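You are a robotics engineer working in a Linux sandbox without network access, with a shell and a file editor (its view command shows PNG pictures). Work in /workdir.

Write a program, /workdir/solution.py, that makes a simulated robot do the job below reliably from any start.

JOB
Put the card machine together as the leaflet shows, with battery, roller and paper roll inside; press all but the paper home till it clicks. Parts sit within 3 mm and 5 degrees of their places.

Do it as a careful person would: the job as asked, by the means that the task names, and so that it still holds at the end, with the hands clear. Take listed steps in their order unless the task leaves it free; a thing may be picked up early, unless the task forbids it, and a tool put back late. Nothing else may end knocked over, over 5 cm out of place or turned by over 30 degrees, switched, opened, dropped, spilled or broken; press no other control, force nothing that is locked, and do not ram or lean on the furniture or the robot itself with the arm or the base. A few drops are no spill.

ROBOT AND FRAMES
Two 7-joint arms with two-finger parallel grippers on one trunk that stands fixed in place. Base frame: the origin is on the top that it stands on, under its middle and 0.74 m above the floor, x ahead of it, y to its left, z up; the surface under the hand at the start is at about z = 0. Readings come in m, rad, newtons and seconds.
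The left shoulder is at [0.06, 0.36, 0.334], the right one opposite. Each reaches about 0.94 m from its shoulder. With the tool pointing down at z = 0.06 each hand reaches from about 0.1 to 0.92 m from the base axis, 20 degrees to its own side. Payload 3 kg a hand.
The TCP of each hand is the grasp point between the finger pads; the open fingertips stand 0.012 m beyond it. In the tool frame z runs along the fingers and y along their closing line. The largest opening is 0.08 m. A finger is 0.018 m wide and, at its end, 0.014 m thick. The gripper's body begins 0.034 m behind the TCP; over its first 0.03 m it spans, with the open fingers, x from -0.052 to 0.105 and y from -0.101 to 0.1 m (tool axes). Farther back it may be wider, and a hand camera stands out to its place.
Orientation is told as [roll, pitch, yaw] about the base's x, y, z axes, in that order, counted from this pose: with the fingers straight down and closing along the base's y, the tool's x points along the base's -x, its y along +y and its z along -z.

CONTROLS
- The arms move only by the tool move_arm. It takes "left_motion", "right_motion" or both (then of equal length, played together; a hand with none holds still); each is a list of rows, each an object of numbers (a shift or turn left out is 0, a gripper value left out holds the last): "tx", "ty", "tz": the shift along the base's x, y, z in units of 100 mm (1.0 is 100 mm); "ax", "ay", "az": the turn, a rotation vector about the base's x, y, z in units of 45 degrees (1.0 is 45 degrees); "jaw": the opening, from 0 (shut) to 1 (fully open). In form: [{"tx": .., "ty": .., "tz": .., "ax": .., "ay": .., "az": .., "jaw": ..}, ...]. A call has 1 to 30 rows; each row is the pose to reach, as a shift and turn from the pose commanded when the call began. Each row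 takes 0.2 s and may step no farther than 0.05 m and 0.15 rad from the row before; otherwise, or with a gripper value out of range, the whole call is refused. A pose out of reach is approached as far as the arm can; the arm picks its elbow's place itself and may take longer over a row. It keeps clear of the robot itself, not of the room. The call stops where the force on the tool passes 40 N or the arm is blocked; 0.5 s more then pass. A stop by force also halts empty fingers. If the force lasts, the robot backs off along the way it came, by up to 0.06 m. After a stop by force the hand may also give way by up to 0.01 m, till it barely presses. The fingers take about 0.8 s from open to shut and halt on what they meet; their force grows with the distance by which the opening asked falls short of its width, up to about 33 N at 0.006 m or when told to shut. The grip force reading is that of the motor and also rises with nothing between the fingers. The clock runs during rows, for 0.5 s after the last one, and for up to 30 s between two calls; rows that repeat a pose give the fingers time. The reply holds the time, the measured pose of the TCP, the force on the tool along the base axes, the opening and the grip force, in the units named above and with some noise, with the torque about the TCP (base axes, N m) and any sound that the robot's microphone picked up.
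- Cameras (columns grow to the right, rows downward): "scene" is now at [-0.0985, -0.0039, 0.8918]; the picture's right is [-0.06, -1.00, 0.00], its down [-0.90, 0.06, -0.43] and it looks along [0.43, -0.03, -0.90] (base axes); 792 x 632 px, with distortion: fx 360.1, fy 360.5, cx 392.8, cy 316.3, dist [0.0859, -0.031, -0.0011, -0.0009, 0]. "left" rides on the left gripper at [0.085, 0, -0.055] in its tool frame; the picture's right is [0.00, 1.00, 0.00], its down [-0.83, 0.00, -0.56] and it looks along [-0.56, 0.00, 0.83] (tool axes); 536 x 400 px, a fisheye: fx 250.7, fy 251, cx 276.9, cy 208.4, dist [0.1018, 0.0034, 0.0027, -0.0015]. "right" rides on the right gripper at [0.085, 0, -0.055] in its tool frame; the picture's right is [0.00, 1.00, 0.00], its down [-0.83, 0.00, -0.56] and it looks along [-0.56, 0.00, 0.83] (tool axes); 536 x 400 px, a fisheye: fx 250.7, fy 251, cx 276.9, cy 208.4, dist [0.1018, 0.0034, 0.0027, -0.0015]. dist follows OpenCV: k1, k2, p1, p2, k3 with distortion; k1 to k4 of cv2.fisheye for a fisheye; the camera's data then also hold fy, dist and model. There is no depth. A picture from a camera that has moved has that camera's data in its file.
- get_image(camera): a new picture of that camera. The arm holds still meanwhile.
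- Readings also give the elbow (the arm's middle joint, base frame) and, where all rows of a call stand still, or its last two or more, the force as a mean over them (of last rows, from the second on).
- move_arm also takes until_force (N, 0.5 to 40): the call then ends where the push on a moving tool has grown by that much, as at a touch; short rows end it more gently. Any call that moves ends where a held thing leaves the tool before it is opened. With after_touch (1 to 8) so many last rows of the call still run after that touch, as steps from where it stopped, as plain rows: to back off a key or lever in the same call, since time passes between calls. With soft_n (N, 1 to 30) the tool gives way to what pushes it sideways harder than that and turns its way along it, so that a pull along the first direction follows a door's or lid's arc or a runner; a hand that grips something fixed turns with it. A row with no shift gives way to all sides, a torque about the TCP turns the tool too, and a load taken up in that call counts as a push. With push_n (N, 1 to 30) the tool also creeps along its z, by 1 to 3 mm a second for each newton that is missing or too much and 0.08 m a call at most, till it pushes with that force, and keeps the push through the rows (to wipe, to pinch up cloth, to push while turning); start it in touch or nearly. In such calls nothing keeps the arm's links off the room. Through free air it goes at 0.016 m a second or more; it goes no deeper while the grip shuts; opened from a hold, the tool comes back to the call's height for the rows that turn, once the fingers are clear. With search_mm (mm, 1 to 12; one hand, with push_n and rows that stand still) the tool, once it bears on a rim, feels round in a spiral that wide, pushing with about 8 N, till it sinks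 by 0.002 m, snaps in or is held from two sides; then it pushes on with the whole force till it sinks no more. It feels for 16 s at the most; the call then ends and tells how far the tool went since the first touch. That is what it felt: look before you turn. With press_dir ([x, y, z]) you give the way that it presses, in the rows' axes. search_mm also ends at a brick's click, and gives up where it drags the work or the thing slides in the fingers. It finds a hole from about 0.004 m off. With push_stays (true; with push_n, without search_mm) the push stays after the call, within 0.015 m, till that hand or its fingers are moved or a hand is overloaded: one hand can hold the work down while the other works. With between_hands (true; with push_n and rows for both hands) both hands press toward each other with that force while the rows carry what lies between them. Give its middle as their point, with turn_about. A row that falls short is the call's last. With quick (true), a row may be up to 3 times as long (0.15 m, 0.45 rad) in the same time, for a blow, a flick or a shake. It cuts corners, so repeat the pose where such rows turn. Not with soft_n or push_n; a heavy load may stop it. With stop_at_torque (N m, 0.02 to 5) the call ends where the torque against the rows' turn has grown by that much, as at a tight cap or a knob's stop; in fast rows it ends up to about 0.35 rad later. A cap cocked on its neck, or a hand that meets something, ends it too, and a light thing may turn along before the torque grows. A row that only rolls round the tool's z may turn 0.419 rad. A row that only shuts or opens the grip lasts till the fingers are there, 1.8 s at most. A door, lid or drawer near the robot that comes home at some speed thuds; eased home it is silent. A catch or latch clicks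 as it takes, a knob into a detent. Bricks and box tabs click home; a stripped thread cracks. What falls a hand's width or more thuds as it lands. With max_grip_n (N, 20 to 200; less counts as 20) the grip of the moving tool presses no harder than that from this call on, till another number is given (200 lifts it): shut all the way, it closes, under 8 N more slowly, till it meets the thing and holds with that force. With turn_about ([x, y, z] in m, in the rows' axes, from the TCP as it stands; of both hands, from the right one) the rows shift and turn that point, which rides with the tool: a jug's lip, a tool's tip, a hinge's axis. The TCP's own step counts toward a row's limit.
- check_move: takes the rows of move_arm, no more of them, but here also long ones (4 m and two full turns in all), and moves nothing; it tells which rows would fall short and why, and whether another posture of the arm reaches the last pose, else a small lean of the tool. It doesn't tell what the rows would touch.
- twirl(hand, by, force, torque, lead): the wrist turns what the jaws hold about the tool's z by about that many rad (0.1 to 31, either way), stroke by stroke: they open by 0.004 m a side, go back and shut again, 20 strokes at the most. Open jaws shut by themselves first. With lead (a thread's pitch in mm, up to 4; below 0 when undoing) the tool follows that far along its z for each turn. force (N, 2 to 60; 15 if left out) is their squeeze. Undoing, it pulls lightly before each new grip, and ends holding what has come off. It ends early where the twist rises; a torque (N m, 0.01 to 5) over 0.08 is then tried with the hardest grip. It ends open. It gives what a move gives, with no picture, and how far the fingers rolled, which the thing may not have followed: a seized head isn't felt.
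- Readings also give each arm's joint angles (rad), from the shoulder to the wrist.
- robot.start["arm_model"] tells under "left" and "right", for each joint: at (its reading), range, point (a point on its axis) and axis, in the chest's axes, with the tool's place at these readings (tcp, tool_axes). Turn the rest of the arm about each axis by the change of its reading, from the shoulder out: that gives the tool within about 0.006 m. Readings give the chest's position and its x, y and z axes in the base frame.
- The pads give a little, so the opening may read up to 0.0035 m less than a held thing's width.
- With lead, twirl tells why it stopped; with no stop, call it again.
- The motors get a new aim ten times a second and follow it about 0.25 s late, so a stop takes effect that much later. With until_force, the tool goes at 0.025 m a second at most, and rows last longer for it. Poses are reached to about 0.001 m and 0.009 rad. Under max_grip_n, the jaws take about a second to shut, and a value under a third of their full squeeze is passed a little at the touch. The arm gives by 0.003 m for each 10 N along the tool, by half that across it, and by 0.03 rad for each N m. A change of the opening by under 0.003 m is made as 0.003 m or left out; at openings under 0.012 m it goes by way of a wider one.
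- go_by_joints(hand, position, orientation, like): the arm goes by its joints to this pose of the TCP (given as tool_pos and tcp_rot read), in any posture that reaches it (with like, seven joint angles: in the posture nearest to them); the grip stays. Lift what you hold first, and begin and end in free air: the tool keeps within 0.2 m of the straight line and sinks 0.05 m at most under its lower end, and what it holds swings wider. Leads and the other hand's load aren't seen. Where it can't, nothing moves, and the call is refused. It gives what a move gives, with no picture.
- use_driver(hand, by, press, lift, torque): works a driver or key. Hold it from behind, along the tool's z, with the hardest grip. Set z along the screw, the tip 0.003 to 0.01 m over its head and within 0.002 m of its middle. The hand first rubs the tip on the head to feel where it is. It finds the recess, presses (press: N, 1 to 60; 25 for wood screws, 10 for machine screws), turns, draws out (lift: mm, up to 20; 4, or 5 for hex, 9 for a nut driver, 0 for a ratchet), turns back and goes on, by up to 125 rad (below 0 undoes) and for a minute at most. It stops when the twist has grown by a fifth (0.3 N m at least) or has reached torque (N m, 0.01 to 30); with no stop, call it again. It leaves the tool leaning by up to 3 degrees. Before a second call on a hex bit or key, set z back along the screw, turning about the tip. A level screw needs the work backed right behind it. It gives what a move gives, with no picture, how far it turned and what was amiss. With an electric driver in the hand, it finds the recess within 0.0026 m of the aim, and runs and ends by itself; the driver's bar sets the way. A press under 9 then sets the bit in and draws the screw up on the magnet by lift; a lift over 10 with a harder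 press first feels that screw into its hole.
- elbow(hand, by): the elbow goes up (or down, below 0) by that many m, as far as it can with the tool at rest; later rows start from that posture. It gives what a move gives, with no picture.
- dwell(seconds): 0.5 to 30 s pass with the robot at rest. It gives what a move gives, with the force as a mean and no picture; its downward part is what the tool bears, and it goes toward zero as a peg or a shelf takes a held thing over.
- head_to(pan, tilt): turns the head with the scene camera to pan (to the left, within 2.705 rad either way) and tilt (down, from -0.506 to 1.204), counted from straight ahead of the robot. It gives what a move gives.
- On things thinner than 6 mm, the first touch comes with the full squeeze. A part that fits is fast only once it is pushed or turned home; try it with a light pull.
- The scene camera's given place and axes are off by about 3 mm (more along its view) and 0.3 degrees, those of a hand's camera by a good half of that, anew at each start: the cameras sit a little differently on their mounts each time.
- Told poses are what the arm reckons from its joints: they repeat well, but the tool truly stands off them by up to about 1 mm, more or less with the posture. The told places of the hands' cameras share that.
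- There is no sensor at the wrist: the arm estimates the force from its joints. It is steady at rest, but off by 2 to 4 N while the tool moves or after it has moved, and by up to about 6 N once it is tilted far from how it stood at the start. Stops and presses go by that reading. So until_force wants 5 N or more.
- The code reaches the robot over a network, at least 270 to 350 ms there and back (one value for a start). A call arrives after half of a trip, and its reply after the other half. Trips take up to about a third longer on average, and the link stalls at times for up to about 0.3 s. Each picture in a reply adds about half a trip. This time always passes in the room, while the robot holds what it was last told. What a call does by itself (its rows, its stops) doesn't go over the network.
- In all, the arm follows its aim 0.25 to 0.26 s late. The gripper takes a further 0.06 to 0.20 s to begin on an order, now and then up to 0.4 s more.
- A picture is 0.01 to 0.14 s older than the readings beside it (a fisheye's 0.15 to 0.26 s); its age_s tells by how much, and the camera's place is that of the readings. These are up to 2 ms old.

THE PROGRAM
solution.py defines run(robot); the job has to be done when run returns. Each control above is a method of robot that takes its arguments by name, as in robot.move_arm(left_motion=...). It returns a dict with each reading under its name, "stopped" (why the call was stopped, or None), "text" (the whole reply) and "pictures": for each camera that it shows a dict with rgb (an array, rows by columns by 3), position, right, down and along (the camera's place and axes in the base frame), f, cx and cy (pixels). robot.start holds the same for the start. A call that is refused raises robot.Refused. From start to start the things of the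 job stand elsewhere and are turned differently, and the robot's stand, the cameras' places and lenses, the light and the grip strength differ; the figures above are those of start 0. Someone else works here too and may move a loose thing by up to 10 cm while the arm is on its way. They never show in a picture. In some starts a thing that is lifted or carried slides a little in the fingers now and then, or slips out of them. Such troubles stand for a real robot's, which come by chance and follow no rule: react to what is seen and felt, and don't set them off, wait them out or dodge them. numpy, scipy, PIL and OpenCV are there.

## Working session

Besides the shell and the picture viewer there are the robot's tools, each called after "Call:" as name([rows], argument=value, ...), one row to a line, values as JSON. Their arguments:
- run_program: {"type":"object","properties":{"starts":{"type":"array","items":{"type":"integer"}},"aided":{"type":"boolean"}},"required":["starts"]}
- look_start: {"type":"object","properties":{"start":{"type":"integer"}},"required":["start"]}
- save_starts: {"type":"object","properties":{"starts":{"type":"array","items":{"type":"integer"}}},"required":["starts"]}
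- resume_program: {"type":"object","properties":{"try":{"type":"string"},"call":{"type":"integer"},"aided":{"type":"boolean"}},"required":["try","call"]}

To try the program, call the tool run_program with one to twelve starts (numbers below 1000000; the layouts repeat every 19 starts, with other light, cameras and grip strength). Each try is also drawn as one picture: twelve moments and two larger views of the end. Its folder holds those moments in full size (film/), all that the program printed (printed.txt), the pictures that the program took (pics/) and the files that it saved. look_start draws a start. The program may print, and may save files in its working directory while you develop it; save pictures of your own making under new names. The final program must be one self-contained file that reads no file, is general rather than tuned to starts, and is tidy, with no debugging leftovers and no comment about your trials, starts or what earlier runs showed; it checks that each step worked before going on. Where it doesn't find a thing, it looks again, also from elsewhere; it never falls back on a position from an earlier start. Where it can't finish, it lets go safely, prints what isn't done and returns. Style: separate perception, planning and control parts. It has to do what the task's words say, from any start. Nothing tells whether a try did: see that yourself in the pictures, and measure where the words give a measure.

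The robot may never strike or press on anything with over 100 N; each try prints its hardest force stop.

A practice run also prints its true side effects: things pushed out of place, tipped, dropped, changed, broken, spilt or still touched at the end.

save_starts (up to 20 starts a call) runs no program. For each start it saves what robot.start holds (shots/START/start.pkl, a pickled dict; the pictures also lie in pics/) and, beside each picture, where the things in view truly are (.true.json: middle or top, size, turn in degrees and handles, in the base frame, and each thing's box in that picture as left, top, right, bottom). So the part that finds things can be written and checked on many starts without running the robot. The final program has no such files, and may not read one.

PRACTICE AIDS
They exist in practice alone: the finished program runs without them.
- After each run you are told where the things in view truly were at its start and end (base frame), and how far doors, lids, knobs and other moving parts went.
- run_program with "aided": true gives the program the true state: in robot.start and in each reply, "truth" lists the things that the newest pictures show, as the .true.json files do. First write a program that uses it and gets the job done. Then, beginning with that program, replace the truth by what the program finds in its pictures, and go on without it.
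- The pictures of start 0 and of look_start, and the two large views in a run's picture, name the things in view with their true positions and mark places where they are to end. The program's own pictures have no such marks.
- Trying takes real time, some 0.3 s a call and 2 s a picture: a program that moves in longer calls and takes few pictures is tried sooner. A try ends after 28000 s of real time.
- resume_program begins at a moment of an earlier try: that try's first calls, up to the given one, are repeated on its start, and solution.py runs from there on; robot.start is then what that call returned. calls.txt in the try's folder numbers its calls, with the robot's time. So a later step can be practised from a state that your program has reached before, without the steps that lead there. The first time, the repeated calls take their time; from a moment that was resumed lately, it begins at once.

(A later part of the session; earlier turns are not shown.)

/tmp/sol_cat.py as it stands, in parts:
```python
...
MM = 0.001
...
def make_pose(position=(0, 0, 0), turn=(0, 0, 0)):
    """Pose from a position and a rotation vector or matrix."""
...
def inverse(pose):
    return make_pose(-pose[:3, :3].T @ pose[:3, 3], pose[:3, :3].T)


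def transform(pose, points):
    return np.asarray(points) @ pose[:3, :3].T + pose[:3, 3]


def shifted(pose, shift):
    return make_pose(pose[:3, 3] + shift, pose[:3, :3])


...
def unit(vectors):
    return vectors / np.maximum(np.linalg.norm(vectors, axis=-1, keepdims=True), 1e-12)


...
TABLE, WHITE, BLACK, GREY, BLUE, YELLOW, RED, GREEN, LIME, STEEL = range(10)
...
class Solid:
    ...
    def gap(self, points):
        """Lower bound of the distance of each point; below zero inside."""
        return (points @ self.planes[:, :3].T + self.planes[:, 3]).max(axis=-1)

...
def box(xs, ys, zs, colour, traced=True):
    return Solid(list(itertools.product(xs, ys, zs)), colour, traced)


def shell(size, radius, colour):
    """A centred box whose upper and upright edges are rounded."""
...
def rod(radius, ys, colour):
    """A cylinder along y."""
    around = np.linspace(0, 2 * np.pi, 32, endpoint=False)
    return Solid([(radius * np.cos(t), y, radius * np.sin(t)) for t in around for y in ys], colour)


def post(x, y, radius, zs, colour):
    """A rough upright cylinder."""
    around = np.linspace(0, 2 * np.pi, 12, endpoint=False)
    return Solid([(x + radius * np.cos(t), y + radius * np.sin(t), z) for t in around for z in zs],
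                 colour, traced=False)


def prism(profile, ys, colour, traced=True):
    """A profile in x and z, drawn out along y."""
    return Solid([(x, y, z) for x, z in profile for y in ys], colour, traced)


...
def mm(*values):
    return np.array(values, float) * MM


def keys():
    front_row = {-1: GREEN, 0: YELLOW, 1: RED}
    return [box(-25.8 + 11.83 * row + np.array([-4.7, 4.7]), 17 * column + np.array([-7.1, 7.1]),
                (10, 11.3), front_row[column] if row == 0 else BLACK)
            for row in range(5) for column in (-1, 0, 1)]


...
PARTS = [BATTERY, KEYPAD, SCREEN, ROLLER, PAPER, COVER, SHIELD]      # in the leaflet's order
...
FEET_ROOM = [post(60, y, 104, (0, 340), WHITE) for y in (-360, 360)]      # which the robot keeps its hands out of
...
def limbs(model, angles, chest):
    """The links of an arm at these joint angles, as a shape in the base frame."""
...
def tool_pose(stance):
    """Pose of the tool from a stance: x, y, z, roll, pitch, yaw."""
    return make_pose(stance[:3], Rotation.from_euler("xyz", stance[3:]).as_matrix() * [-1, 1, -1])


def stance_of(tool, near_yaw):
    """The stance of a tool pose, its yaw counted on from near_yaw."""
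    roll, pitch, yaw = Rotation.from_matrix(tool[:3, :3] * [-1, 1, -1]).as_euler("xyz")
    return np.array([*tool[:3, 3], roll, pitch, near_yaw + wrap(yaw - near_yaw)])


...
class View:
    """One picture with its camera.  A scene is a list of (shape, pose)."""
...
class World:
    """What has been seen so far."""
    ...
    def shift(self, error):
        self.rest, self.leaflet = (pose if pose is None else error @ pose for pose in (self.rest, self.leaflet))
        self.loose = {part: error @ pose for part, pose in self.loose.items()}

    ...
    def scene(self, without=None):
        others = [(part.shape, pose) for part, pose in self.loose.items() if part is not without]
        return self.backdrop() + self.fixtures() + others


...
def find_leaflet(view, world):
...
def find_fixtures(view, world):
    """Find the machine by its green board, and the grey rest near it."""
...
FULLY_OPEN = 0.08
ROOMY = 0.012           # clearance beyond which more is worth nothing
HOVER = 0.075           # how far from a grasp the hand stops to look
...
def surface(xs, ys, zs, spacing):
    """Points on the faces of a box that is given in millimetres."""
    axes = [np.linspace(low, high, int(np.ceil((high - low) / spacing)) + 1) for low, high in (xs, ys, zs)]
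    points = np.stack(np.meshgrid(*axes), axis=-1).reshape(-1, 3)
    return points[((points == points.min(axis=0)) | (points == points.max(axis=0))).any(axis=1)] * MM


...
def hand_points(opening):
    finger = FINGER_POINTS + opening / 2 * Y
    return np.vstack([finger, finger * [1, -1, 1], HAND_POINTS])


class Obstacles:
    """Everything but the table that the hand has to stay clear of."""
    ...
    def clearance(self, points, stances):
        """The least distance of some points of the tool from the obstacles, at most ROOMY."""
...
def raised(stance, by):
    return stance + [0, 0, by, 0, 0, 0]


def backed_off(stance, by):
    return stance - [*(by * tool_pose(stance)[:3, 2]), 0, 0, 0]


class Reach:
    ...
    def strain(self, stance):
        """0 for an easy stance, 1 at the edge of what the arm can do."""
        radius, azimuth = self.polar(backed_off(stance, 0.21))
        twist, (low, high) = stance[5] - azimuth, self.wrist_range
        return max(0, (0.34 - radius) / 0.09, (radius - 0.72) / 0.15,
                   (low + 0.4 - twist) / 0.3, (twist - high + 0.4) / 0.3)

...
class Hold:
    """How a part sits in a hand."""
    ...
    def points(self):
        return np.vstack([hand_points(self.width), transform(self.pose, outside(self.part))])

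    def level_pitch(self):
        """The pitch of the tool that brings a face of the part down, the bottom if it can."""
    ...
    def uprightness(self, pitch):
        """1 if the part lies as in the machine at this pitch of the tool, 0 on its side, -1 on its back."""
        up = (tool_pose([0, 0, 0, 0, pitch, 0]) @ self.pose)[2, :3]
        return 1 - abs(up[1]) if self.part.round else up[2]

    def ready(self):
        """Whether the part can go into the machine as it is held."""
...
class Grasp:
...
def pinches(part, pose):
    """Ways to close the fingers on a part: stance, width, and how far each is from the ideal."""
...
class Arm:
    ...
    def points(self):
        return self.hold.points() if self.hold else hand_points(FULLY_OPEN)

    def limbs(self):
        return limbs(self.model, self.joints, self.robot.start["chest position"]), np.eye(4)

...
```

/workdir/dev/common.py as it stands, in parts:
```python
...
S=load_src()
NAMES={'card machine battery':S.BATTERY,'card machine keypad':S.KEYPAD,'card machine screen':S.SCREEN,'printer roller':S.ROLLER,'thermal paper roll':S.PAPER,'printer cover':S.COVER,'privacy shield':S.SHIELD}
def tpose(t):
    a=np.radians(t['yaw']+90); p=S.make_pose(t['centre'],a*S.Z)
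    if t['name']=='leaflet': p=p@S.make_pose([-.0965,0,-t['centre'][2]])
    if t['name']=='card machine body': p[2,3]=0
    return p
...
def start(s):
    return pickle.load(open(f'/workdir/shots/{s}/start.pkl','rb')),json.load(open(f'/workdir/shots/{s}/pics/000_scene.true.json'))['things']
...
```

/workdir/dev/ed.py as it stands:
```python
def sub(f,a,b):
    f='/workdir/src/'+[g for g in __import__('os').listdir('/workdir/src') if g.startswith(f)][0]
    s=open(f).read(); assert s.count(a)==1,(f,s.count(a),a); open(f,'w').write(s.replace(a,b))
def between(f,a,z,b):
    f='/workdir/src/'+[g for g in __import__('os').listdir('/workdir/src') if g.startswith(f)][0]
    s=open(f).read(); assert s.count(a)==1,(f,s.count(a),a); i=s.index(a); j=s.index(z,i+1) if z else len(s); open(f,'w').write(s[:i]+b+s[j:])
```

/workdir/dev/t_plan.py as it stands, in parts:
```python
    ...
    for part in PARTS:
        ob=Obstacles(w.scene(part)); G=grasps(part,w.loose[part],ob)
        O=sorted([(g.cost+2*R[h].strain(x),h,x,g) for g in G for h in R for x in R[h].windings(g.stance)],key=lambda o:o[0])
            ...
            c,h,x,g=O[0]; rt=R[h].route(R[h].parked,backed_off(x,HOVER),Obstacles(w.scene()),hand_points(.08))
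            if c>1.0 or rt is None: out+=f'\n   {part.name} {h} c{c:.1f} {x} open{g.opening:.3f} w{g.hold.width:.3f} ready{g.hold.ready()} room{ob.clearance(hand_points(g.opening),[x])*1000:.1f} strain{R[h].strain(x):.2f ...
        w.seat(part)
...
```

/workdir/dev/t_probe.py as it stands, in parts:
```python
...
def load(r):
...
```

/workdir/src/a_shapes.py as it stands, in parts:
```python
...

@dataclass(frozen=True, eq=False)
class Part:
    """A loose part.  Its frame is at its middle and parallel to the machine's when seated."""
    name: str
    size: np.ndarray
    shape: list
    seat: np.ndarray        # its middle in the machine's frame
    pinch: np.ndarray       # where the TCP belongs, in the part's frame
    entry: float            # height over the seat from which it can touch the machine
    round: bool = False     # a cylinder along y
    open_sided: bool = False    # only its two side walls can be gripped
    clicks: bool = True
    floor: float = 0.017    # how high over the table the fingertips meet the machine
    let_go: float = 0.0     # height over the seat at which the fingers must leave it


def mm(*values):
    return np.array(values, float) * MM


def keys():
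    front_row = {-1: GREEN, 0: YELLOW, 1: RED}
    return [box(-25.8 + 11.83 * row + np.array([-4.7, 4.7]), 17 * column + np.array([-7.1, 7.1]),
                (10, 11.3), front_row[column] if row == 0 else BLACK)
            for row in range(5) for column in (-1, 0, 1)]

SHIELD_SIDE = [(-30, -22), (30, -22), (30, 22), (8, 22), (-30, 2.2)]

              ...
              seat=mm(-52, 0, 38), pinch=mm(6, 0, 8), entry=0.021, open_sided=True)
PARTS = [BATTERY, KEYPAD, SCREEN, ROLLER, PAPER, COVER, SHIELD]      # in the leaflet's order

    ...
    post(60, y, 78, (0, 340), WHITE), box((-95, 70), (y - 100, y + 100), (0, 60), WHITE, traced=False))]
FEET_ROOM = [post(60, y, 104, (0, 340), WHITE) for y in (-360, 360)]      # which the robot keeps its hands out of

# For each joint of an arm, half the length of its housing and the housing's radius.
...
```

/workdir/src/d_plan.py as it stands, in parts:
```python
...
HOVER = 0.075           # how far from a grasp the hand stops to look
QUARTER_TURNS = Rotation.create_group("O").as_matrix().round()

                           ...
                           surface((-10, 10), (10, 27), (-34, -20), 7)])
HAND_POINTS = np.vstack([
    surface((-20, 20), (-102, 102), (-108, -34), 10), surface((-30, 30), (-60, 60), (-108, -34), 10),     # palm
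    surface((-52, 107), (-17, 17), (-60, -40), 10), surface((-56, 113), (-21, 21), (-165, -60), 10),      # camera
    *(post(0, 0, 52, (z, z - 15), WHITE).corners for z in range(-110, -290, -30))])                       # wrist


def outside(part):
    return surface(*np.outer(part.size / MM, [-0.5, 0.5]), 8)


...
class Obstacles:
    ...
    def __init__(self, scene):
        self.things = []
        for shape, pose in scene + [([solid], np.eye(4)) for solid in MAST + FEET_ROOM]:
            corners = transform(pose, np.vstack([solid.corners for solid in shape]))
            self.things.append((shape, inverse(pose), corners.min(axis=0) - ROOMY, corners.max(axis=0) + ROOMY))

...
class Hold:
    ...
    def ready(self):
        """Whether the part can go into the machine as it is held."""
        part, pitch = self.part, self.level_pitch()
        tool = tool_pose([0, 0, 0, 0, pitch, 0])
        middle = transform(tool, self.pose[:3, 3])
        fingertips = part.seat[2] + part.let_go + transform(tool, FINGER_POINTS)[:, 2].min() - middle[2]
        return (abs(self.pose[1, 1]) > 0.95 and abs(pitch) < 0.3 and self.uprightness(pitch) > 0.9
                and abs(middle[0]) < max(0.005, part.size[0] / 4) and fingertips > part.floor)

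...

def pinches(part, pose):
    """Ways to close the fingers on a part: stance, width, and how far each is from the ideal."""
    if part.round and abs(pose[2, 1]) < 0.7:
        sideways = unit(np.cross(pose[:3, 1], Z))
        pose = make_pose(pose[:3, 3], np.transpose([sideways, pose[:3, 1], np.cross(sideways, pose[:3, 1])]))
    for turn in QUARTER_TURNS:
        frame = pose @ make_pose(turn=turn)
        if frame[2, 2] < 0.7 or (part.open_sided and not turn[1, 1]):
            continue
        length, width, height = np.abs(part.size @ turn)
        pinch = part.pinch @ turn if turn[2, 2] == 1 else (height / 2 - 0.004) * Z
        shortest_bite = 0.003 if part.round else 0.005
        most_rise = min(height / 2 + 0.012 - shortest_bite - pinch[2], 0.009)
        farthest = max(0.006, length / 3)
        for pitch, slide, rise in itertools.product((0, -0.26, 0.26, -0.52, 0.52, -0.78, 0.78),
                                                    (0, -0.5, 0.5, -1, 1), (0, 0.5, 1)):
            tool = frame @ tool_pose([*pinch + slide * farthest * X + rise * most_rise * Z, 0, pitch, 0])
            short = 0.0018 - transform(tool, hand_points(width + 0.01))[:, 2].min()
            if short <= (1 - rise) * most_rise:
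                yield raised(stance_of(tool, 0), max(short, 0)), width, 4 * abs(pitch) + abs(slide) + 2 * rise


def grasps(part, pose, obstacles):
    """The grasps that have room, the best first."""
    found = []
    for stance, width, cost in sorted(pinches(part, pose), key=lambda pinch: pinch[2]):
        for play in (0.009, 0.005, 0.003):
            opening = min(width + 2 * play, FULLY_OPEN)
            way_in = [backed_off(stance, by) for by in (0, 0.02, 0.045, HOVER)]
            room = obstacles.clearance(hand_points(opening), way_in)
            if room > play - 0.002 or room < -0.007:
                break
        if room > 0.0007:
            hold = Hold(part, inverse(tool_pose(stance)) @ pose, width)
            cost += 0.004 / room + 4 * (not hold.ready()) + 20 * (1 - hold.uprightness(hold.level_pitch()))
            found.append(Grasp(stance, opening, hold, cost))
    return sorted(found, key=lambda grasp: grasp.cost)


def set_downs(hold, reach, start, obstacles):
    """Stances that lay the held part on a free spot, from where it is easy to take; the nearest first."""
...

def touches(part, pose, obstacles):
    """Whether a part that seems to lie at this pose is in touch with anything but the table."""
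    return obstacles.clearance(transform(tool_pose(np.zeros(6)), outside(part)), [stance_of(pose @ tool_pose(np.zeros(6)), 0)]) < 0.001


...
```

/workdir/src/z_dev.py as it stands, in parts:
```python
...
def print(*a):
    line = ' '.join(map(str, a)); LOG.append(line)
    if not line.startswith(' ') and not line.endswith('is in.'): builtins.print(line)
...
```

View /workdir/v/a.png

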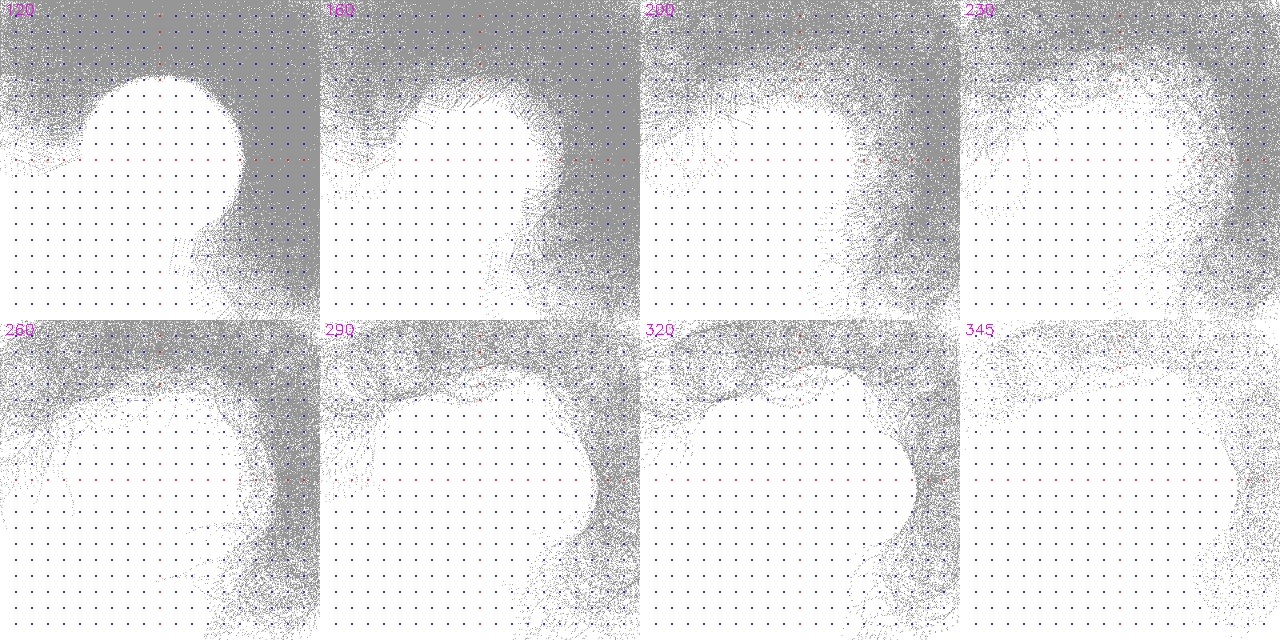

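```bash
cd /workdir/dev && python - <<'E'
from common import *
for d in sorted(glob.glob('/workdir/runs/00[78]_*')):
    log=pickle.load(open(d+'/log.pkl','rb')); out=d[-11:]
    for h in ('left','right'):
        Q=[(n,e[2][h+'_joint angles'],e[2][h+'_tool_pos'],e[2][h+'_tcp_rot']) for n,e in enumerate(log) if e[2] and h+'_joint angles' in e[2]]
        q=np.array([x[1] for x in Q]); out+=f' | {h} q3max {np.abs(q[:,2]).max():.1f} q5max {np.abs(q[:,4]).max():.1f}'
        big=[i for i in range(len(Q)) if abs(q[i,2])>1.3]
        if big: i=big[0]; out+=f'\n      {Q[i-1]}\n      {Q[i]}\n'
    print(out)
E
```

```text
/007_start0 | left q3max 2.1 q5max 1.5
      (104, [-0.115, 0.504, 1.042, 2.384, -0.782, 0.637, 1.531], [0.327, -0.0506, 0.1099], [0.0, -0.004, -0.009])
      (105, [-2.595, 0.942, 2.114, 2.457, -0.778, 1.381, 0.752], [0.373, 0.6151, 0.3308], [-0.002, 0.005, 0.79])
 | right q3max 2.2 q5max 1.6
      (47, [-0.372, 0.702, 1.072, 2.635, -1.382, 0.616, -1.215], [0.265, -0.0505, 0.0366], [0.007, -0.007, 3.14])
      (48, [-0.607, 0.599, 1.367, 2.707, -1.14, 0.653, -1.37], [0.265, -0.0498, 0.0922], [0.007, -0.007, 3.14])

007_start18 | left q3max 2.7 q5max 1.7
      (83, [-0.88, -0.501, -0.03, 2.498, -0.017, 1.147, 0.005], [0.2998, 0.6701, 0.3596], [0.002, 0.002, 0.904])
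      (86, [-1.157, -0.466, 1.388, 3.033, 1.189, 0.496, -1.421], [0.3218, 0.4035, 0.0933], [0.002, 0.0, -0.489])
 | right q3max 2.1 q5max 1.3
      (68, [-0.213, 0.621, 1.293, 2.524, -1.019, 0.71, -1.234], [0.2155, 0.05, 0.1097], [-0.004, -0.003, -3.14])
      (69, [-2.281, 0.735, 2.093, 2.546, -0.696, 1.124, -0.073], [0.4544, -0.4607, 0.2824], [0.002, -0.005, 0.365])

/007_start2 | left q3max 1.2 q5max 1.4 | right q3max 0.9 q5max 0.9
/007_start3 | left q3max 2.1 q5max 1.2
      (50, [-0.223, 0.604, 1.229, 2.461, -0.958, 0.705, -1.381], [0.2658, -0.0504, 0.1101], [0.0, -0.005, 3.138])
      (51, [-2.344, 0.67, 2.114, 2.541, -0.648, 1.079, -0.134], [0.4571, 0.4747, 0.2818], [0.004, -0.008, -0.356])
 | right q3max 1.0 q5max 0.9
/007_start7 | left q3max 2.2 q5max 1.5
      (190, [-0.513, 0.295, 1.253, 2.662, -0.653, 0.471, -1.813], [0.3268, 0.0496, 0.1099], [0.0, 0.0, -3.14])
      (191, [-2.529, 0.66, 2.206, 2.587, -0.597, 1.07, -0.255], [0.4315, 0.5001, 0.2823], [0.0, 0.0, -0.363])
 | right q3max 2.2 q5max 2.1
      (85, [-0.246, 1.011, 1.145, 2.33, -1.047, 0.843, -1.461], [0.2698, 0.0513, 0.0495], [0.0, -0.267, 3.137])
      (86, [-0.356, 0.951, 1.302, 2.337, -0.918, 0.942, -1.529], [0.2863, 0.0512, 0.1088], [0.0, -0.267, 3.137])

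/007_start8 | left q3max 2.5 q5max 1.6
      (54, [0.34, -0.482, 0.899, 2.988, 0.709, 0.588, 0.559], [0.2144, 0.1002, 0.1461], [0.002, -0.002, -0.002])
      (55, [-0.368, -0.684, 1.808, 2.864, 1.454, 0.665, 0.079], [0.2144, 0.1003, 0.0636], [0.002, -0.002, 0.0])
 | right q3max 2.1 q5max 1.3
      (90, [-0.089, 0.822, 1.278, 2.353, -1.124, 0.887, -1.152], [0.2153, 0.1006, 0.1101], [-0.002, -0.003, 3.14])
      (91, [-2.187, 0.749, 2.026, 2.503, -0.731, 1.141, -0.033], [0.4693, -0.4592, 0.2823], [0.003, -0.007, 0.359])

008_start10 | left q3max 1.0 q5max 1.0 | right q3max 0.7 q5max 0.1
008_start12 | left q3max 2.2 q5max 1.6
      (46, [-0.227, 0.328, 1.23, 2.698, -0.773, 0.447, -1.431], [0.2162, 0.0001, 0.0969], [0.002, -0.002, -3.139])
      (48, [-0.354, 0.309, 1.372, 2.71, -0.709, 0.471, -1.478], [0.2162, 0.0005, 0.1097], [0.002, -0.002, -3.139])
 | right q3max 2.5 q5max 1.0
      (95, [-0.721, -0.438, 1.168, 2.15, 0.433, 1.206, -0.635], [0.482, -0.0837, 0.3601], [0.002, -0.001, 0.883])
      (96, [-1.031, -0.686, 2.199, 2.168, 0.876, 0.733, -1.0], [0.2855, 0.1388, 0.0912], [0.0, -0.003, 1.566])

008_start13 | left q3max 0.7 q5max 0.2 | right q3max 2.6 q5max 1.0
      (25, [-1.281, -0.536, 0.333, 2.499, 0.18, 1.155, -0.169], [0.3005, -0.6695, 0.3603], [-0.003, -0.005, -0.895])
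      (28, [-0.932, -0.243, 1.773, 2.505, 0.412, 0.628, 0.525], [0.3815, -0.0269, 0.1635], [0.0, 0.0, -0.017])

008_start14 | left q3max 2.2 q5max 1.5
      (155, [0.042, 0.232, 1.168, 2.662, -0.515, 0.445, -1.484], [0.1684, -0.0379, 0.1098], [-0.005, -0.002, 3.128])
      (156, [-2.365, 0.667, 2.189, 2.581, -0.616, 1.075, -0.103], [0.4494, 0.4466, 0.2819], [0.003, 0.0, -0.367])
 | right q3max 0.7 q5max 0.6
008_start15 | left q3max 2.2 q5max 1.0
      (118, [-0.454, 0.244, 1.206, 2.665, -0.548, 0.452, -1.894], [0.3299, 0.0504, 0.1102], [-0.004, -0.002, -3.14])
      (119, [-2.527, 0.66, 2.201, 2.585, -0.593, 1.066, -0.255], [0.4319, 0.5009, 0.2822], [-0.005, -0.005, -0.358])
 | right q3max 2.5 q5max 1.6
      (23, [-0.18, 0.471, 1.119, 2.409, -0.742, 0.644, -1.618], [0.3207, 0.0497, 0.1247], [-0.007, 0.002, 3.14])
      (24, [-2.44, 0.572, 2.171, 2.513, -0.538, 1.045, -0.253], [0.4611, -0.4898, 0.2871], [0.003, -0.003, 0.36])

008_start16 | left q3max 2.1 q5max 1.4
      (316, [-0.127, 0.628, 1.035, 2.588, -1.25, 0.565, -1.136], [0.2258, -0.0006, 0.0465], [-0.002, 0.002, 3.14])
      (317, [-0.384, 0.52, 1.347, 2.655, -1.005, 0.614, -1.302], [0.2257, -0.0002, 0.1029], [-0.002, 0.002, 3.14])
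 | right q3max 2.7 q5max 1.6
      (20, [-0.25, 0.227, 1.199, 2.651, -0.49, 0.456, -1.759], [0.2713, -0.0, 0.1151], [0.0, -0.002, -3.135])
      (22, [-0.347, 0.192, 1.312, 2.658, -0.415, 0.471, -1.812], [0.2711, -0.0001, 0.1249], [0.0, -0.002, -3.135])

008_start17 | left q3max 2.2 q5max 0.9
      (11, [-0.431, 0.131, 1.225, 2.71, -0.326, 0.4, -2.051], [0.3237, 0.0547, 0.1147], [0.002, 0.005, 3.14])
      (13, [-0.651, 0.087, 1.468, 2.717, -0.22, 0.421, -2.124], [0.3234, 0.0545, 0.1248], [0.002, 0.005, 3.14])
 | right q3max 2.1 q5max 1.6
      (53, [-0.143, 0.492, 1.154, 2.478, -0.841, 0.623, -1.445], [0.2647, 0.0509, 0.11], [0.0, 0.003, -3.138])
      (54, [-2.379, 0.632, 2.143, 2.539, -0.606, 1.066, -0.168], [0.4565, -0.475, 0.282], [-0.002, 0.0, 0.358])

/008_start2 | left q3max 1.1 q5max 1.0 | right q3max 2.2 q5max 1.7
      (193, [-0.136, -0.649, -0.67, 2.478, -0.408, 1.23, 0.349], [0.3009, -0.6692, 0.3592], [0.0, 0.003, -0.904])
      (196, [-0.354, -0.826, 1.482, 2.998, 1.353, 0.852, -1.897], [0.27, -0.1873, 0.1055], [0.005, -0.002, 1.733])

/008_start4 | left q3max 2.1 q5max 1.4
      (46, [-0.368, 0.689, 1.065, 2.641, -1.384, 0.597, -1.211], [0.2648, 0.0504, 0.0371], [0.002, -0.005, -3.14])
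      (47, [-0.616, 0.583, 1.368, 2.714, -1.134, 0.634, -1.379], [0.2657, 0.051, 0.0929], [0.002, -0.005, -3.14])
 | right q3max 1.2 q5max 1.1
/008_start5 | left q3max 0.7 q5max 0.2 | right q3max 2.1 q5max 1.5
      (247, [0.346, 0.843, 1.07, 2.014, -0.972, 0.918, -0.337], [0.1865, 0.2122, 0.1104], [0.002, 0.002, 2.295])
      (248, [-1.963, 0.469, 1.936, 2.41, -0.534, 0.979, 0.042], [0.5228, -0.3925, 0.2674], [0.0, 0.0, 0.288])

/008_start6 | left q3max 1.1 q5max 0.5 | right q3max 2.1 q5max 1.4
      (48, [-0.037, 0.387, 1.059, 2.501, -0.703, 0.55, 1.614], [0.2635, 0.0498, 0.11], [0.0, -0.01, -0.002])
      (49, [-2.566, 0.995, 2.114, 2.473, -0.817, 1.405, 0.801], [0.3732, -0.6077, 0.3302], [0.002, -0.005, -0.792])

/008_start9 | left q3max 2.5 q5max 1.5
      (57, [-0.169, -0.148, 0.77, 3.032, 0.442, 0.244, -1.37], [0.3229, 0.2303, 0.0925], [-0.005, 0.002, -1.534])
      (58, [-1.717, -0.396, 2.536, 2.801, 1.536, 0.218, -2.206], [0.3226, 0.2303, 0.0186], [0.004, 0.002, -1.527])
 | right q3max 0.8 q5max 0.7
```

```bash
cd /workdir/dev && python - <<'E'
from ed import *
between('a','@dataclass(frozen=True, eq=False)','def mm(','''@dataclass(frozen=True, eq=False)
class Part:
    """A loose part.  Its frame is at its middle and parallel to the machine's when seated."""
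    name: str
    shape: list
    handles: list           # pieces to grip, each with the axes across which it can be; the whole part first
    seat: np.ndarray        # its middle in the machine's frame
    pinch: np.ndarray       # where the TCP belongs, in the part's frame
    entry: float            # height over the seat from which it can touch the machine
    round: bool = False     # a cylinder along y
    clicks: bool = True
    floor: float = 0.017    # how high over the table the fingertips meet the machine
    let_go: float = 0.0     # height over the seat at which the fingers must leave it

    @cached_property
    def corners(self):
        return self.handles[0][0].corners

    @cached_property
    def size(self):
        return np.ptp(self.corners, axis=0)


''')
between('a','SHIELD_SIDE = ','PARTS = [','''def block(name, body, markings, **facts):
    return Part(name, [body] + markings, [(body, "xyz")], **facts)


def roll(name, radius, length, shape, **facts):
    ends = (-length / 2, length / 2)
    waist = box((-radius, radius), ends, (-3, 0), WHITE)
    return Part(name, shape, [(rod(radius, ends, WHITE), "y"), (waist, "x")], round=True, floor=0.025, **facts)


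def hood(name, **facts):
    """Two side walls and the upper half of a back wall."""
    side = [(-30, -22), (30, -22), (30, 22), (8, 22), (-30, 2.2)]
    spans = [(-33.5, -31.1), (31.1, 33.5)]
    walls = [prism(side, ys, BLACK) for ys in spans] + [box((27.2, 30), (-31.1, 31.1), (-0.5, 22), BLACK)]
    handles = [(prism(side, (-33.5, 33.5), BLACK), "y"), *zip(walls, "yyx")]
    for ys in spans:
        handles += [(box((-30, 30), ys, (-22, 2.2), BLACK), "x"), (box((8, 30), ys, (-22, 22), BLACK), "z")]
    return Part(name, walls, handles, **facts)


BATTERY = block("battery", shell((50, 36, 12), 1.0, YELLOW), [box((18.1, 25.2), (-14, 14), (5.9, 6.15), RED)],
                seat=mm(-56, 0, 26), pinch=mm(0, 0, 11), entry=0.003, floor=0.0233)
KEYPAD = block("keypad", shell((72.1, 60, 20.3), 3.2, BLUE), keys(),
               seat=mm(-56, 0, 26.7), pinch=mm(0, 0, 8), entry=0.016)
SCREEN = block("screen", shell((52, 60, 20.2), 3.1, BLUE),
               [box((-12.9, 21.9), (-24.9, 24.9), (10, 10.2), BLACK), box((-21.1, -16.7), (-12, 12), (10, 10.25), LIME)],
               seat=mm(7, 0, 26.6), pinch=mm(0, 0, 6), entry=0.020)
ROLLER = roll("roller", 4.5, 58, [rod(4.5, (-23, 23), BLACK), rod(4.5, (-29, -23), WHITE), rod(4.5, (23, 29), WHITE)],
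              seat=mm(45, 0, 24.5), pinch=mm(0, 0, 10), entry=0.007, let_go=0.005)
PAPER = roll("paper roll", 15, 57, [rod(15, (-28.5, 28.5), WHITE), rod(6, (-28.7, 28.7), BLACK)],
             seat=mm(72, 0, 35), pinch=mm(0, 0, 5), entry=0.009, clicks=False)
COVER = block("printer cover", shell((58, 71, 40), 3.5, WHITE),
              [box((-20.4, -17.2), (-29, 29), (19.9, 20.2), BLACK),
               box((-17.2, -14.2), (-29, 29), (20, 21.2), WHITE, traced=False)],
              seat=mm(63, 0, 36.5), pinch=mm(0, 0, 10), entry=0.034)
SHIELD = hood("privacy shield", seat=mm(-52, 0, 38), pinch=mm(6, 0, 8), entry=0.021)
''')
sub('a','''FEET_ROOM = [post(60, y, 104, (0, 340), WHITE) for y in (-360, 360)]      # which the robot keeps its hands out of
''','''
# The room round each arm's foot and shoulder that the robot keeps its hands out of.
ARM_ROOM = [post(60, y, radius, zs, WHITE) for y in (-360, 360) for radius, zs in ((103, (0, 260)), (155, (260, 420)))]
''')
sub('d','MAST + FEET_ROOM','MAST + ARM_ROOM')
between('d','HAND_POINTS = np','def outside','''HAND_POINTS = np.vstack([
    surface((-20, 20), (-102, 102), (-104, -34), 12), surface((-30, 30), (-60, 60), (-104, -34), 12),     # palm
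    surface((-52, 107), (-17, 17), (-60, -40), 12), surface((-54, 113), (-21, 21), (-110, -60), 12),      # camera
    surface((0, 90), (-25, 25), (-165, -120), 15),                                                        # wrist
    *(post(0, 0, 50, (z, z - 15), WHITE).corners for z in range(-105, -260, -30))])
PAD_POINTS = np.array([(x, 0, z) for x in np.arange(-8.5, 9) for z in np.arange(-6.5, 12)]) * MM    # one to the mm2


''')
between('d','def pinches','def touches','''def pinches(part, pose):
    """Ways to close the fingers on a part: stance, width, and how far each is from the ideal."""
    if part.round and abs(pose[2, 1]) < 0.7:
        sideways = unit(np.cross(pose[:3, 1], Z))
        pose = make_pose(pose[:3, 3], np.transpose([sideways, pose[:3, 1], np.cross(sideways, pose[:3, 1])]))
    for (handle, axes), turn in itertools.product(part.handles, QUARTER_TURNS):
        frame = pose @ make_pose(turn=turn)
        if frame[2, 2] < 0.6 or "xyz"[np.abs(turn[:, 1]).argmax()] not in axes:
            continue
        high, (length, width, _) = (handle.corners @ turn).max(axis=0), np.ptp(handle.corners @ turn, axis=0)
        as_seated = handle.corners is part.corners and turn[2, 2] == 1
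        ideal = part.pinch @ turn if as_seated else high - (length / 2, width / 2, 0.004)
        for pitch, slide in itertools.product(PITCHES, SLIDES if length > 0.02 else [0]):
            tool = frame @ tool_pose([*ideal + slide * length * X, 0, pitch, 0])
            least = max(0.0018 - transform(tool, hand_points(width + 0.01))[:, 2].min(), 0)
            for rise in least + mm(0, 4.5, 9):
                bite = (handle.gap(transform(inverse(pose) @ shifted(tool, rise * Z), PAD_POINTS)) < 0).sum()
                lean = np.arccos(min(-tool[2, 2], 1))
                if bite > 25 and lean < 0.9:
                    yield raised(stance_of(tool, 0), rise), width, 4 * lean + 3 * abs(slide) + 200 * rise + 80 / bite


def grasps(part, pose, obstacles):
    """The grasps that have room, the best first.  The part itself is among the obstacles."""
    found = []
    for stance, width, cost in sorted(pinches(part, pose), key=lambda pinch: pinch[2]):
        for play in (0.009, 0.005, 0.003):
            opening = min(width + 2 * play, FULLY_OPEN)
            way_in = [backed_off(stance, by) for by in (0, 0.02, 0.045, HOVER)]
            room = obstacles.clearance(hand_points(opening), way_in)
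            if room > play - 0.002 or room < -0.007:
                break
        if room > 0.0007:
            hold = Hold(part, inverse(tool_pose(stance)) @ pose, width)
            cost += 0.004 / room + 4 * (not hold.ready()) + 20 * (1 - hold.uprightness(hold.level_pitch()))
            found.append(Grasp(stance, opening, hold, cost))
    return sorted(found, key=lambda grasp: grasp.cost)


def set_downs(hold, reach, start, obstacles):
    """Stances that lay the held part where a hand can take it from any side; the nearest and roomiest first."""
    pitch, half = hold.level_pitch(), np.hypot(*hold.part.size[:2]) / 2 / MM
    around = np.vstack([post(0, 0, radius, (-low, -low - 10), WHITE).corners
                        for low, widest in ((0, half + 22), (20, half + 32), (55, 120), (90, 120), (270, 80))
                        for radius in np.arange(widest, 0, -12)])
    spots = np.array(list(itertools.product(np.arange(0.2, 0.51, 0.02), np.arange(-0.4, 0.41, 0.02))))
    rooms = np.array([obstacles.clearance(around, [[*spot, 0.002, 0, 0, yaw] for yaw in (0, 0.17, 0.35)])
                      for spot in spots])
    for spot in spots[np.argsort(np.linalg.norm(spots - start[:2], axis=1) - 30 * rooms)]:
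        for yaw in start[5] + np.array([0, -0.6, 0.6, -1.2, 1.2, -2, 2]):
            held = tool_pose([0, 0, 0, 0, pitch, yaw]) @ hold.pose
            stance = np.array([*spot - held[:2, 3], -transform(held, hold.part.corners)[:, 2].min(), 0, pitch, yaw])
            lowest = transform(tool_pose(stance), hand_points(hold.width))[:, 2].min()
            stance = raised(stance, max(0.001 - lowest, 0))
            way_out = [stance, raised(stance, 0.03), backed_off(stance, HOVER)]
            if reach.strain(stance) < 0.7 and obstacles.clearance(hold.points(), way_out) >= ROOMY:
                yield stance
                break


''')
sub('d','QUARTER_TURNS = Rotation','''PITCHES = (0, -0.13, 0.13, -0.26, 0.26, -0.39, 0.39, -0.58, 0.58, -0.78, 0.78)      # of the tool, to the part
SLIDES = (0, -0.15, 0.15, -0.3, 0.3, -0.45, 0.45, -0.6, 0.6)                        # off its middle, in lengths
QUARTER_TURNS = Rotation''')
sub('d','''        return (abs(self.pose[1, 1]) > 0.95 and abs(pitch) < 0.3''','''        by_its_sides = abs(self.pose[1, 1]) > 0.95 and np.isclose(self.width, part.size[1])
        return (by_its_sides and abs(pitch) < 0.3''')
E
sed -i 's/ob=Obstacles(w.scene(part))/ob=Obstacles(w.scene())/; s/if c>1.0 or/if c>3.0 or/' t_plan.py
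(python t_plan.py 11 14 0 1 2 3 4 5 6 > /tmp/p1 2>&1 & python t_plan.py 7 8 9 10 12 13 15 16 17 18 > /tmp/p2 2>&1; wait); cat /tmp/p1 /tmp/p2
```

```text
11
   battery left c14.0 [ 0.106 -0.03   0.017  0.    -0.39  -3.683] open0.056 w0.050 readyFalse room0.8 strain0.00 route1
   keypad right c6.4 [ 0.089  0.214  0.019  0.    -0.26   2.042] open0.080 w0.072 readyFalse room3.9 strain0.00 route1
   roller NONE
   paper roll left c1.7 [ 0.183 -0.256  0.02   0.    -0.26  -1.815] open0.075 w0.057 readyTrue room8.8 strain0.00 routeNone
   privacy shield left c4.7 [ 0.407 -0.116  0.04   0.     0.     0.332] open0.021 w0.003 readyFalse room9.0 strain0.00 route3 21s
14
   privacy shield left c5.8 [ 0.181 -0.241  0.04   0.    -0.26  -1.902] open0.021 w0.003 readyFalse room9.0 strain0.00 route1 22s
0 26s
1 24s
2
   keypad right c2.3 [0.286 0.445 0.019 0.    0.    2.269] open0.078 w0.060 readyTrue room9.0 strain0.77 routeNone 23s
3
   privacy shield left c1.7 [ 0.274 -0.381  0.03   0.     0.    -3.037] open0.077 w0.067 readyTrue room5.0 strain0.34 routeNone 28s
4
   roller right c4.1 [ 0.138  0.082  0.015  0.    -0.13   2.653] open0.064 w0.058 readyTrue room2.9 strain0.00 route1
   paper roll left c7.7 [ 0.221 -0.269  0.015  0.    -0.13  -2.723] open0.048 w0.030 readyFalse room9.1 strain0.00 route1 26s
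5
   keypad right c6.4 [ 0.185  0.259  0.019  0.    -0.26   2.339] open0.080 w0.072 readyFalse room3.9 strain0.00 routeNone 27s
6 24s
7
   battery right c5.6 [ 0.163  0.192  0.017  0.    -0.13   2.339] open0.068 w0.050 readyFalse room8.8 strain0.00 route1
   roller right c7.9 [0.262 0.134 0.014 0.    0.    1.641] open0.027 w0.009 readyFalse room9.1 strain0.00 route1 27s
8
   battery left c5.0 [ 0.42   0.115  0.021  0.     0.13  -1.868] open0.046 w0.036 readyTrue room3.1 strain0.00 route3
   roller right c6.4 [ 0.355  0.031  0.017  0.    -0.39   1.553] open0.064 w0.058 readyTrue room1.8 strain0.00 route1
   paper roll left c9.1 [ 0.104 -0.059  0.016  0.    -0.26  -3.63 ] open0.040 w0.030 readyFalse room5.0 strain0.00 route1 26s
9
   privacy shield left c1.1 [ 0.318 -0.317  0.03   0.     0.    -4.451] open0.077 w0.067 readyTrue room5.0 strain0.03 routeNone 27s
10
   paper roll left c6.3 [ 0.132 -0.218  0.025  0.     0.58  -4.276] open0.067 w0.057 readyTrue room3.3 strain0.00 route1 25s
12
   keypad right c4.7 [0.427 0.101 0.024 0.    0.26  1.885] open0.066 w0.060 readyTrue room2.2 strain0.00 route3
   printer cover left c1.3 [ 0.291 -0.335  0.03   0.     0.    -2.234] open0.080 w0.071 readyTrue room4.5 strain0.08 routeNone 25s
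13 22s
15
   roller left c4.6 [ 0.439 -0.148  0.015  0.     0.13  -1.1  ] open0.064 w0.058 readyTrue room2.1 strain0.00 route3
   paper roll left c2.1 [ 0.21  -0.297  0.02   0.    -0.26  -3.211] open0.067 w0.057 readyTrue room4.8 strain0.00 routeNone 22s
16
   keypad right c5.8 [ 0.232  0.298  0.019  0.    -0.13   2.897] open0.080 w0.072 readyFalse room3.9 strain0.00 routeNone
   paper roll left c3.1 [ 0.099 -0.209  0.02   0.    -0.39  -1.047] open0.067 w0.057 readyTrue room4.5 strain0.00 route1 24s
17
   keypad right c1.8 [ 0.195  0.273  0.019  0.    -0.26   2.95 ] open0.078 w0.060 readyTrue room9.0 strain0.00 routeNone 25s
18
   battery left c7.8 [ 0.123 -0.035  0.017  0.    -0.26  -3.142] open0.054 w0.036 readyFalse room9.0 strain0.00 route1 20s
```

```bash
cd /workdir/dev && cat >> common.py <<'E'
def true_world(s):
    st,T=start(s); TT={t['name']:tpose(t) for t in T}
    v=S.View(st['pictures']['scene'],hiding=[(S.limbs(st['arm_model'][h],st[h+'_joint angles'],st['chest position']),np.eye(4)) for h in('left','right')])
    w=S.World(); S.find_leaflet(v,w); S.find_fixtures(v,w)
    m=S.make_pose([.271 if w.machine[0,3]<.296 else .321,round(w.machine[1,3]*20)/20,0]); w.shift(S.make_pose((m-w.machine)[:3,3]))
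    w.machine=m; w.rest=S.shifted(w.machine,[-.003,-.135,0])
    w.loose={NAMES[k]:p for k,p in TT.items() if k in NAMES}
    return st,w
E
cat > t_why.py <<'E'
from common import *
from sol import *
st,w=true_world(int(sys.argv[1]))
for part in PARTS:
    if part.name[:3] in sys.argv[2:]:
        names=['leaflet','machine','rest']+[p.name[:5] for p in w.loose]+['m0','m1','bracket','pole']+['foot','shoulder']*2
        ob=Obstacles(w.scene()); th=ob.things; L=[]
        for stance,width,cost in pinches(part,w.loose[part]):
            r=[]
            for t in th: ob.things=[t]; r.append(ob.clearance(hand_points(min(width+.008,.08)),[backed_off(stance,b) for b in (0,.02,.045,HOVER)]))
            L.append((min(r),stance,width,cost,{n:round(x*1e3,1) for n,x in zip(names,r) if x<.0035}))
        L.sort(key=lambda l:-l[0]); print(part.name,len(L))
        for l in L[:7]: print(l[1]*[1e3,1e3,1e3,57.3,57.3,57.3],round(l[2],3),round(l[3],1),{k:float(v) for k,v in l[4].items()})
    w.seat(part)
E
python t_why.py 11 bat rol
```

```text
battery 522
[105.51 -30.12  17.     0.   -22.35 149.01] 0.05 5.3 {'bracket': 0.8}
[105.51 -30.12  17.     0.    44.69 -31.  ] 0.05 7.4 {'bracket': -0.7}
[100.89 -27.34  17.     0.   -22.35 149.01] 0.05 3.9 {'bracket': -2.6}
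[100.89 -27.34  21.5    0.    44.69 -31.  ] 0.05 8.3 {'bracket': -2.8}
[ 96.26 -24.56  21.5    0.    44.69 -31.  ] 0.05 7.8 {'bracket': -3.0}
[105.51 -30.12  17.     0.   -14.9  149.01] 0.05 4.7 {'bracket': -3.9}
[98.59  0.29 21.5   0.   44.69 59.  ] 0.036 8.2 {'bracket': -4.2}
roller 28
[ 126.27   25.12   14.      0.      0.   -173.01] 0.009 5.9 {'bracket': -3.3}
[ 117.64   24.06   14.      0.      0.   -173.01] 0.009 5.5 {'bracket': -9.3}
[ 109.     23.     14.      0.      0.   -173.01] 0.009 5.0 {'bracket': -13.0}
[ 100.36   21.94   14.      0.      0.   -173.01] 0.009 5.5 {'bracket': -13.0}
[  91.73   20.88   14.      0.      0.   -173.01] 0.009 5.9 {'m1': -0.5, 'bracket': -13.0}
[109.    23.    15.06   0.    -7.45 -83.01] 0.058 2.7 {'m0': 0.2, 'm1': -16.9, 'bracket': -13.1, 'pole': -10.7}
[109.    23.    15.06  -0.     7.45  97.01] 0.058 2.7 {'m0': 0.2, 'm1': -16.9, 'bracket': -13.1, 'pole': -10.7}
```

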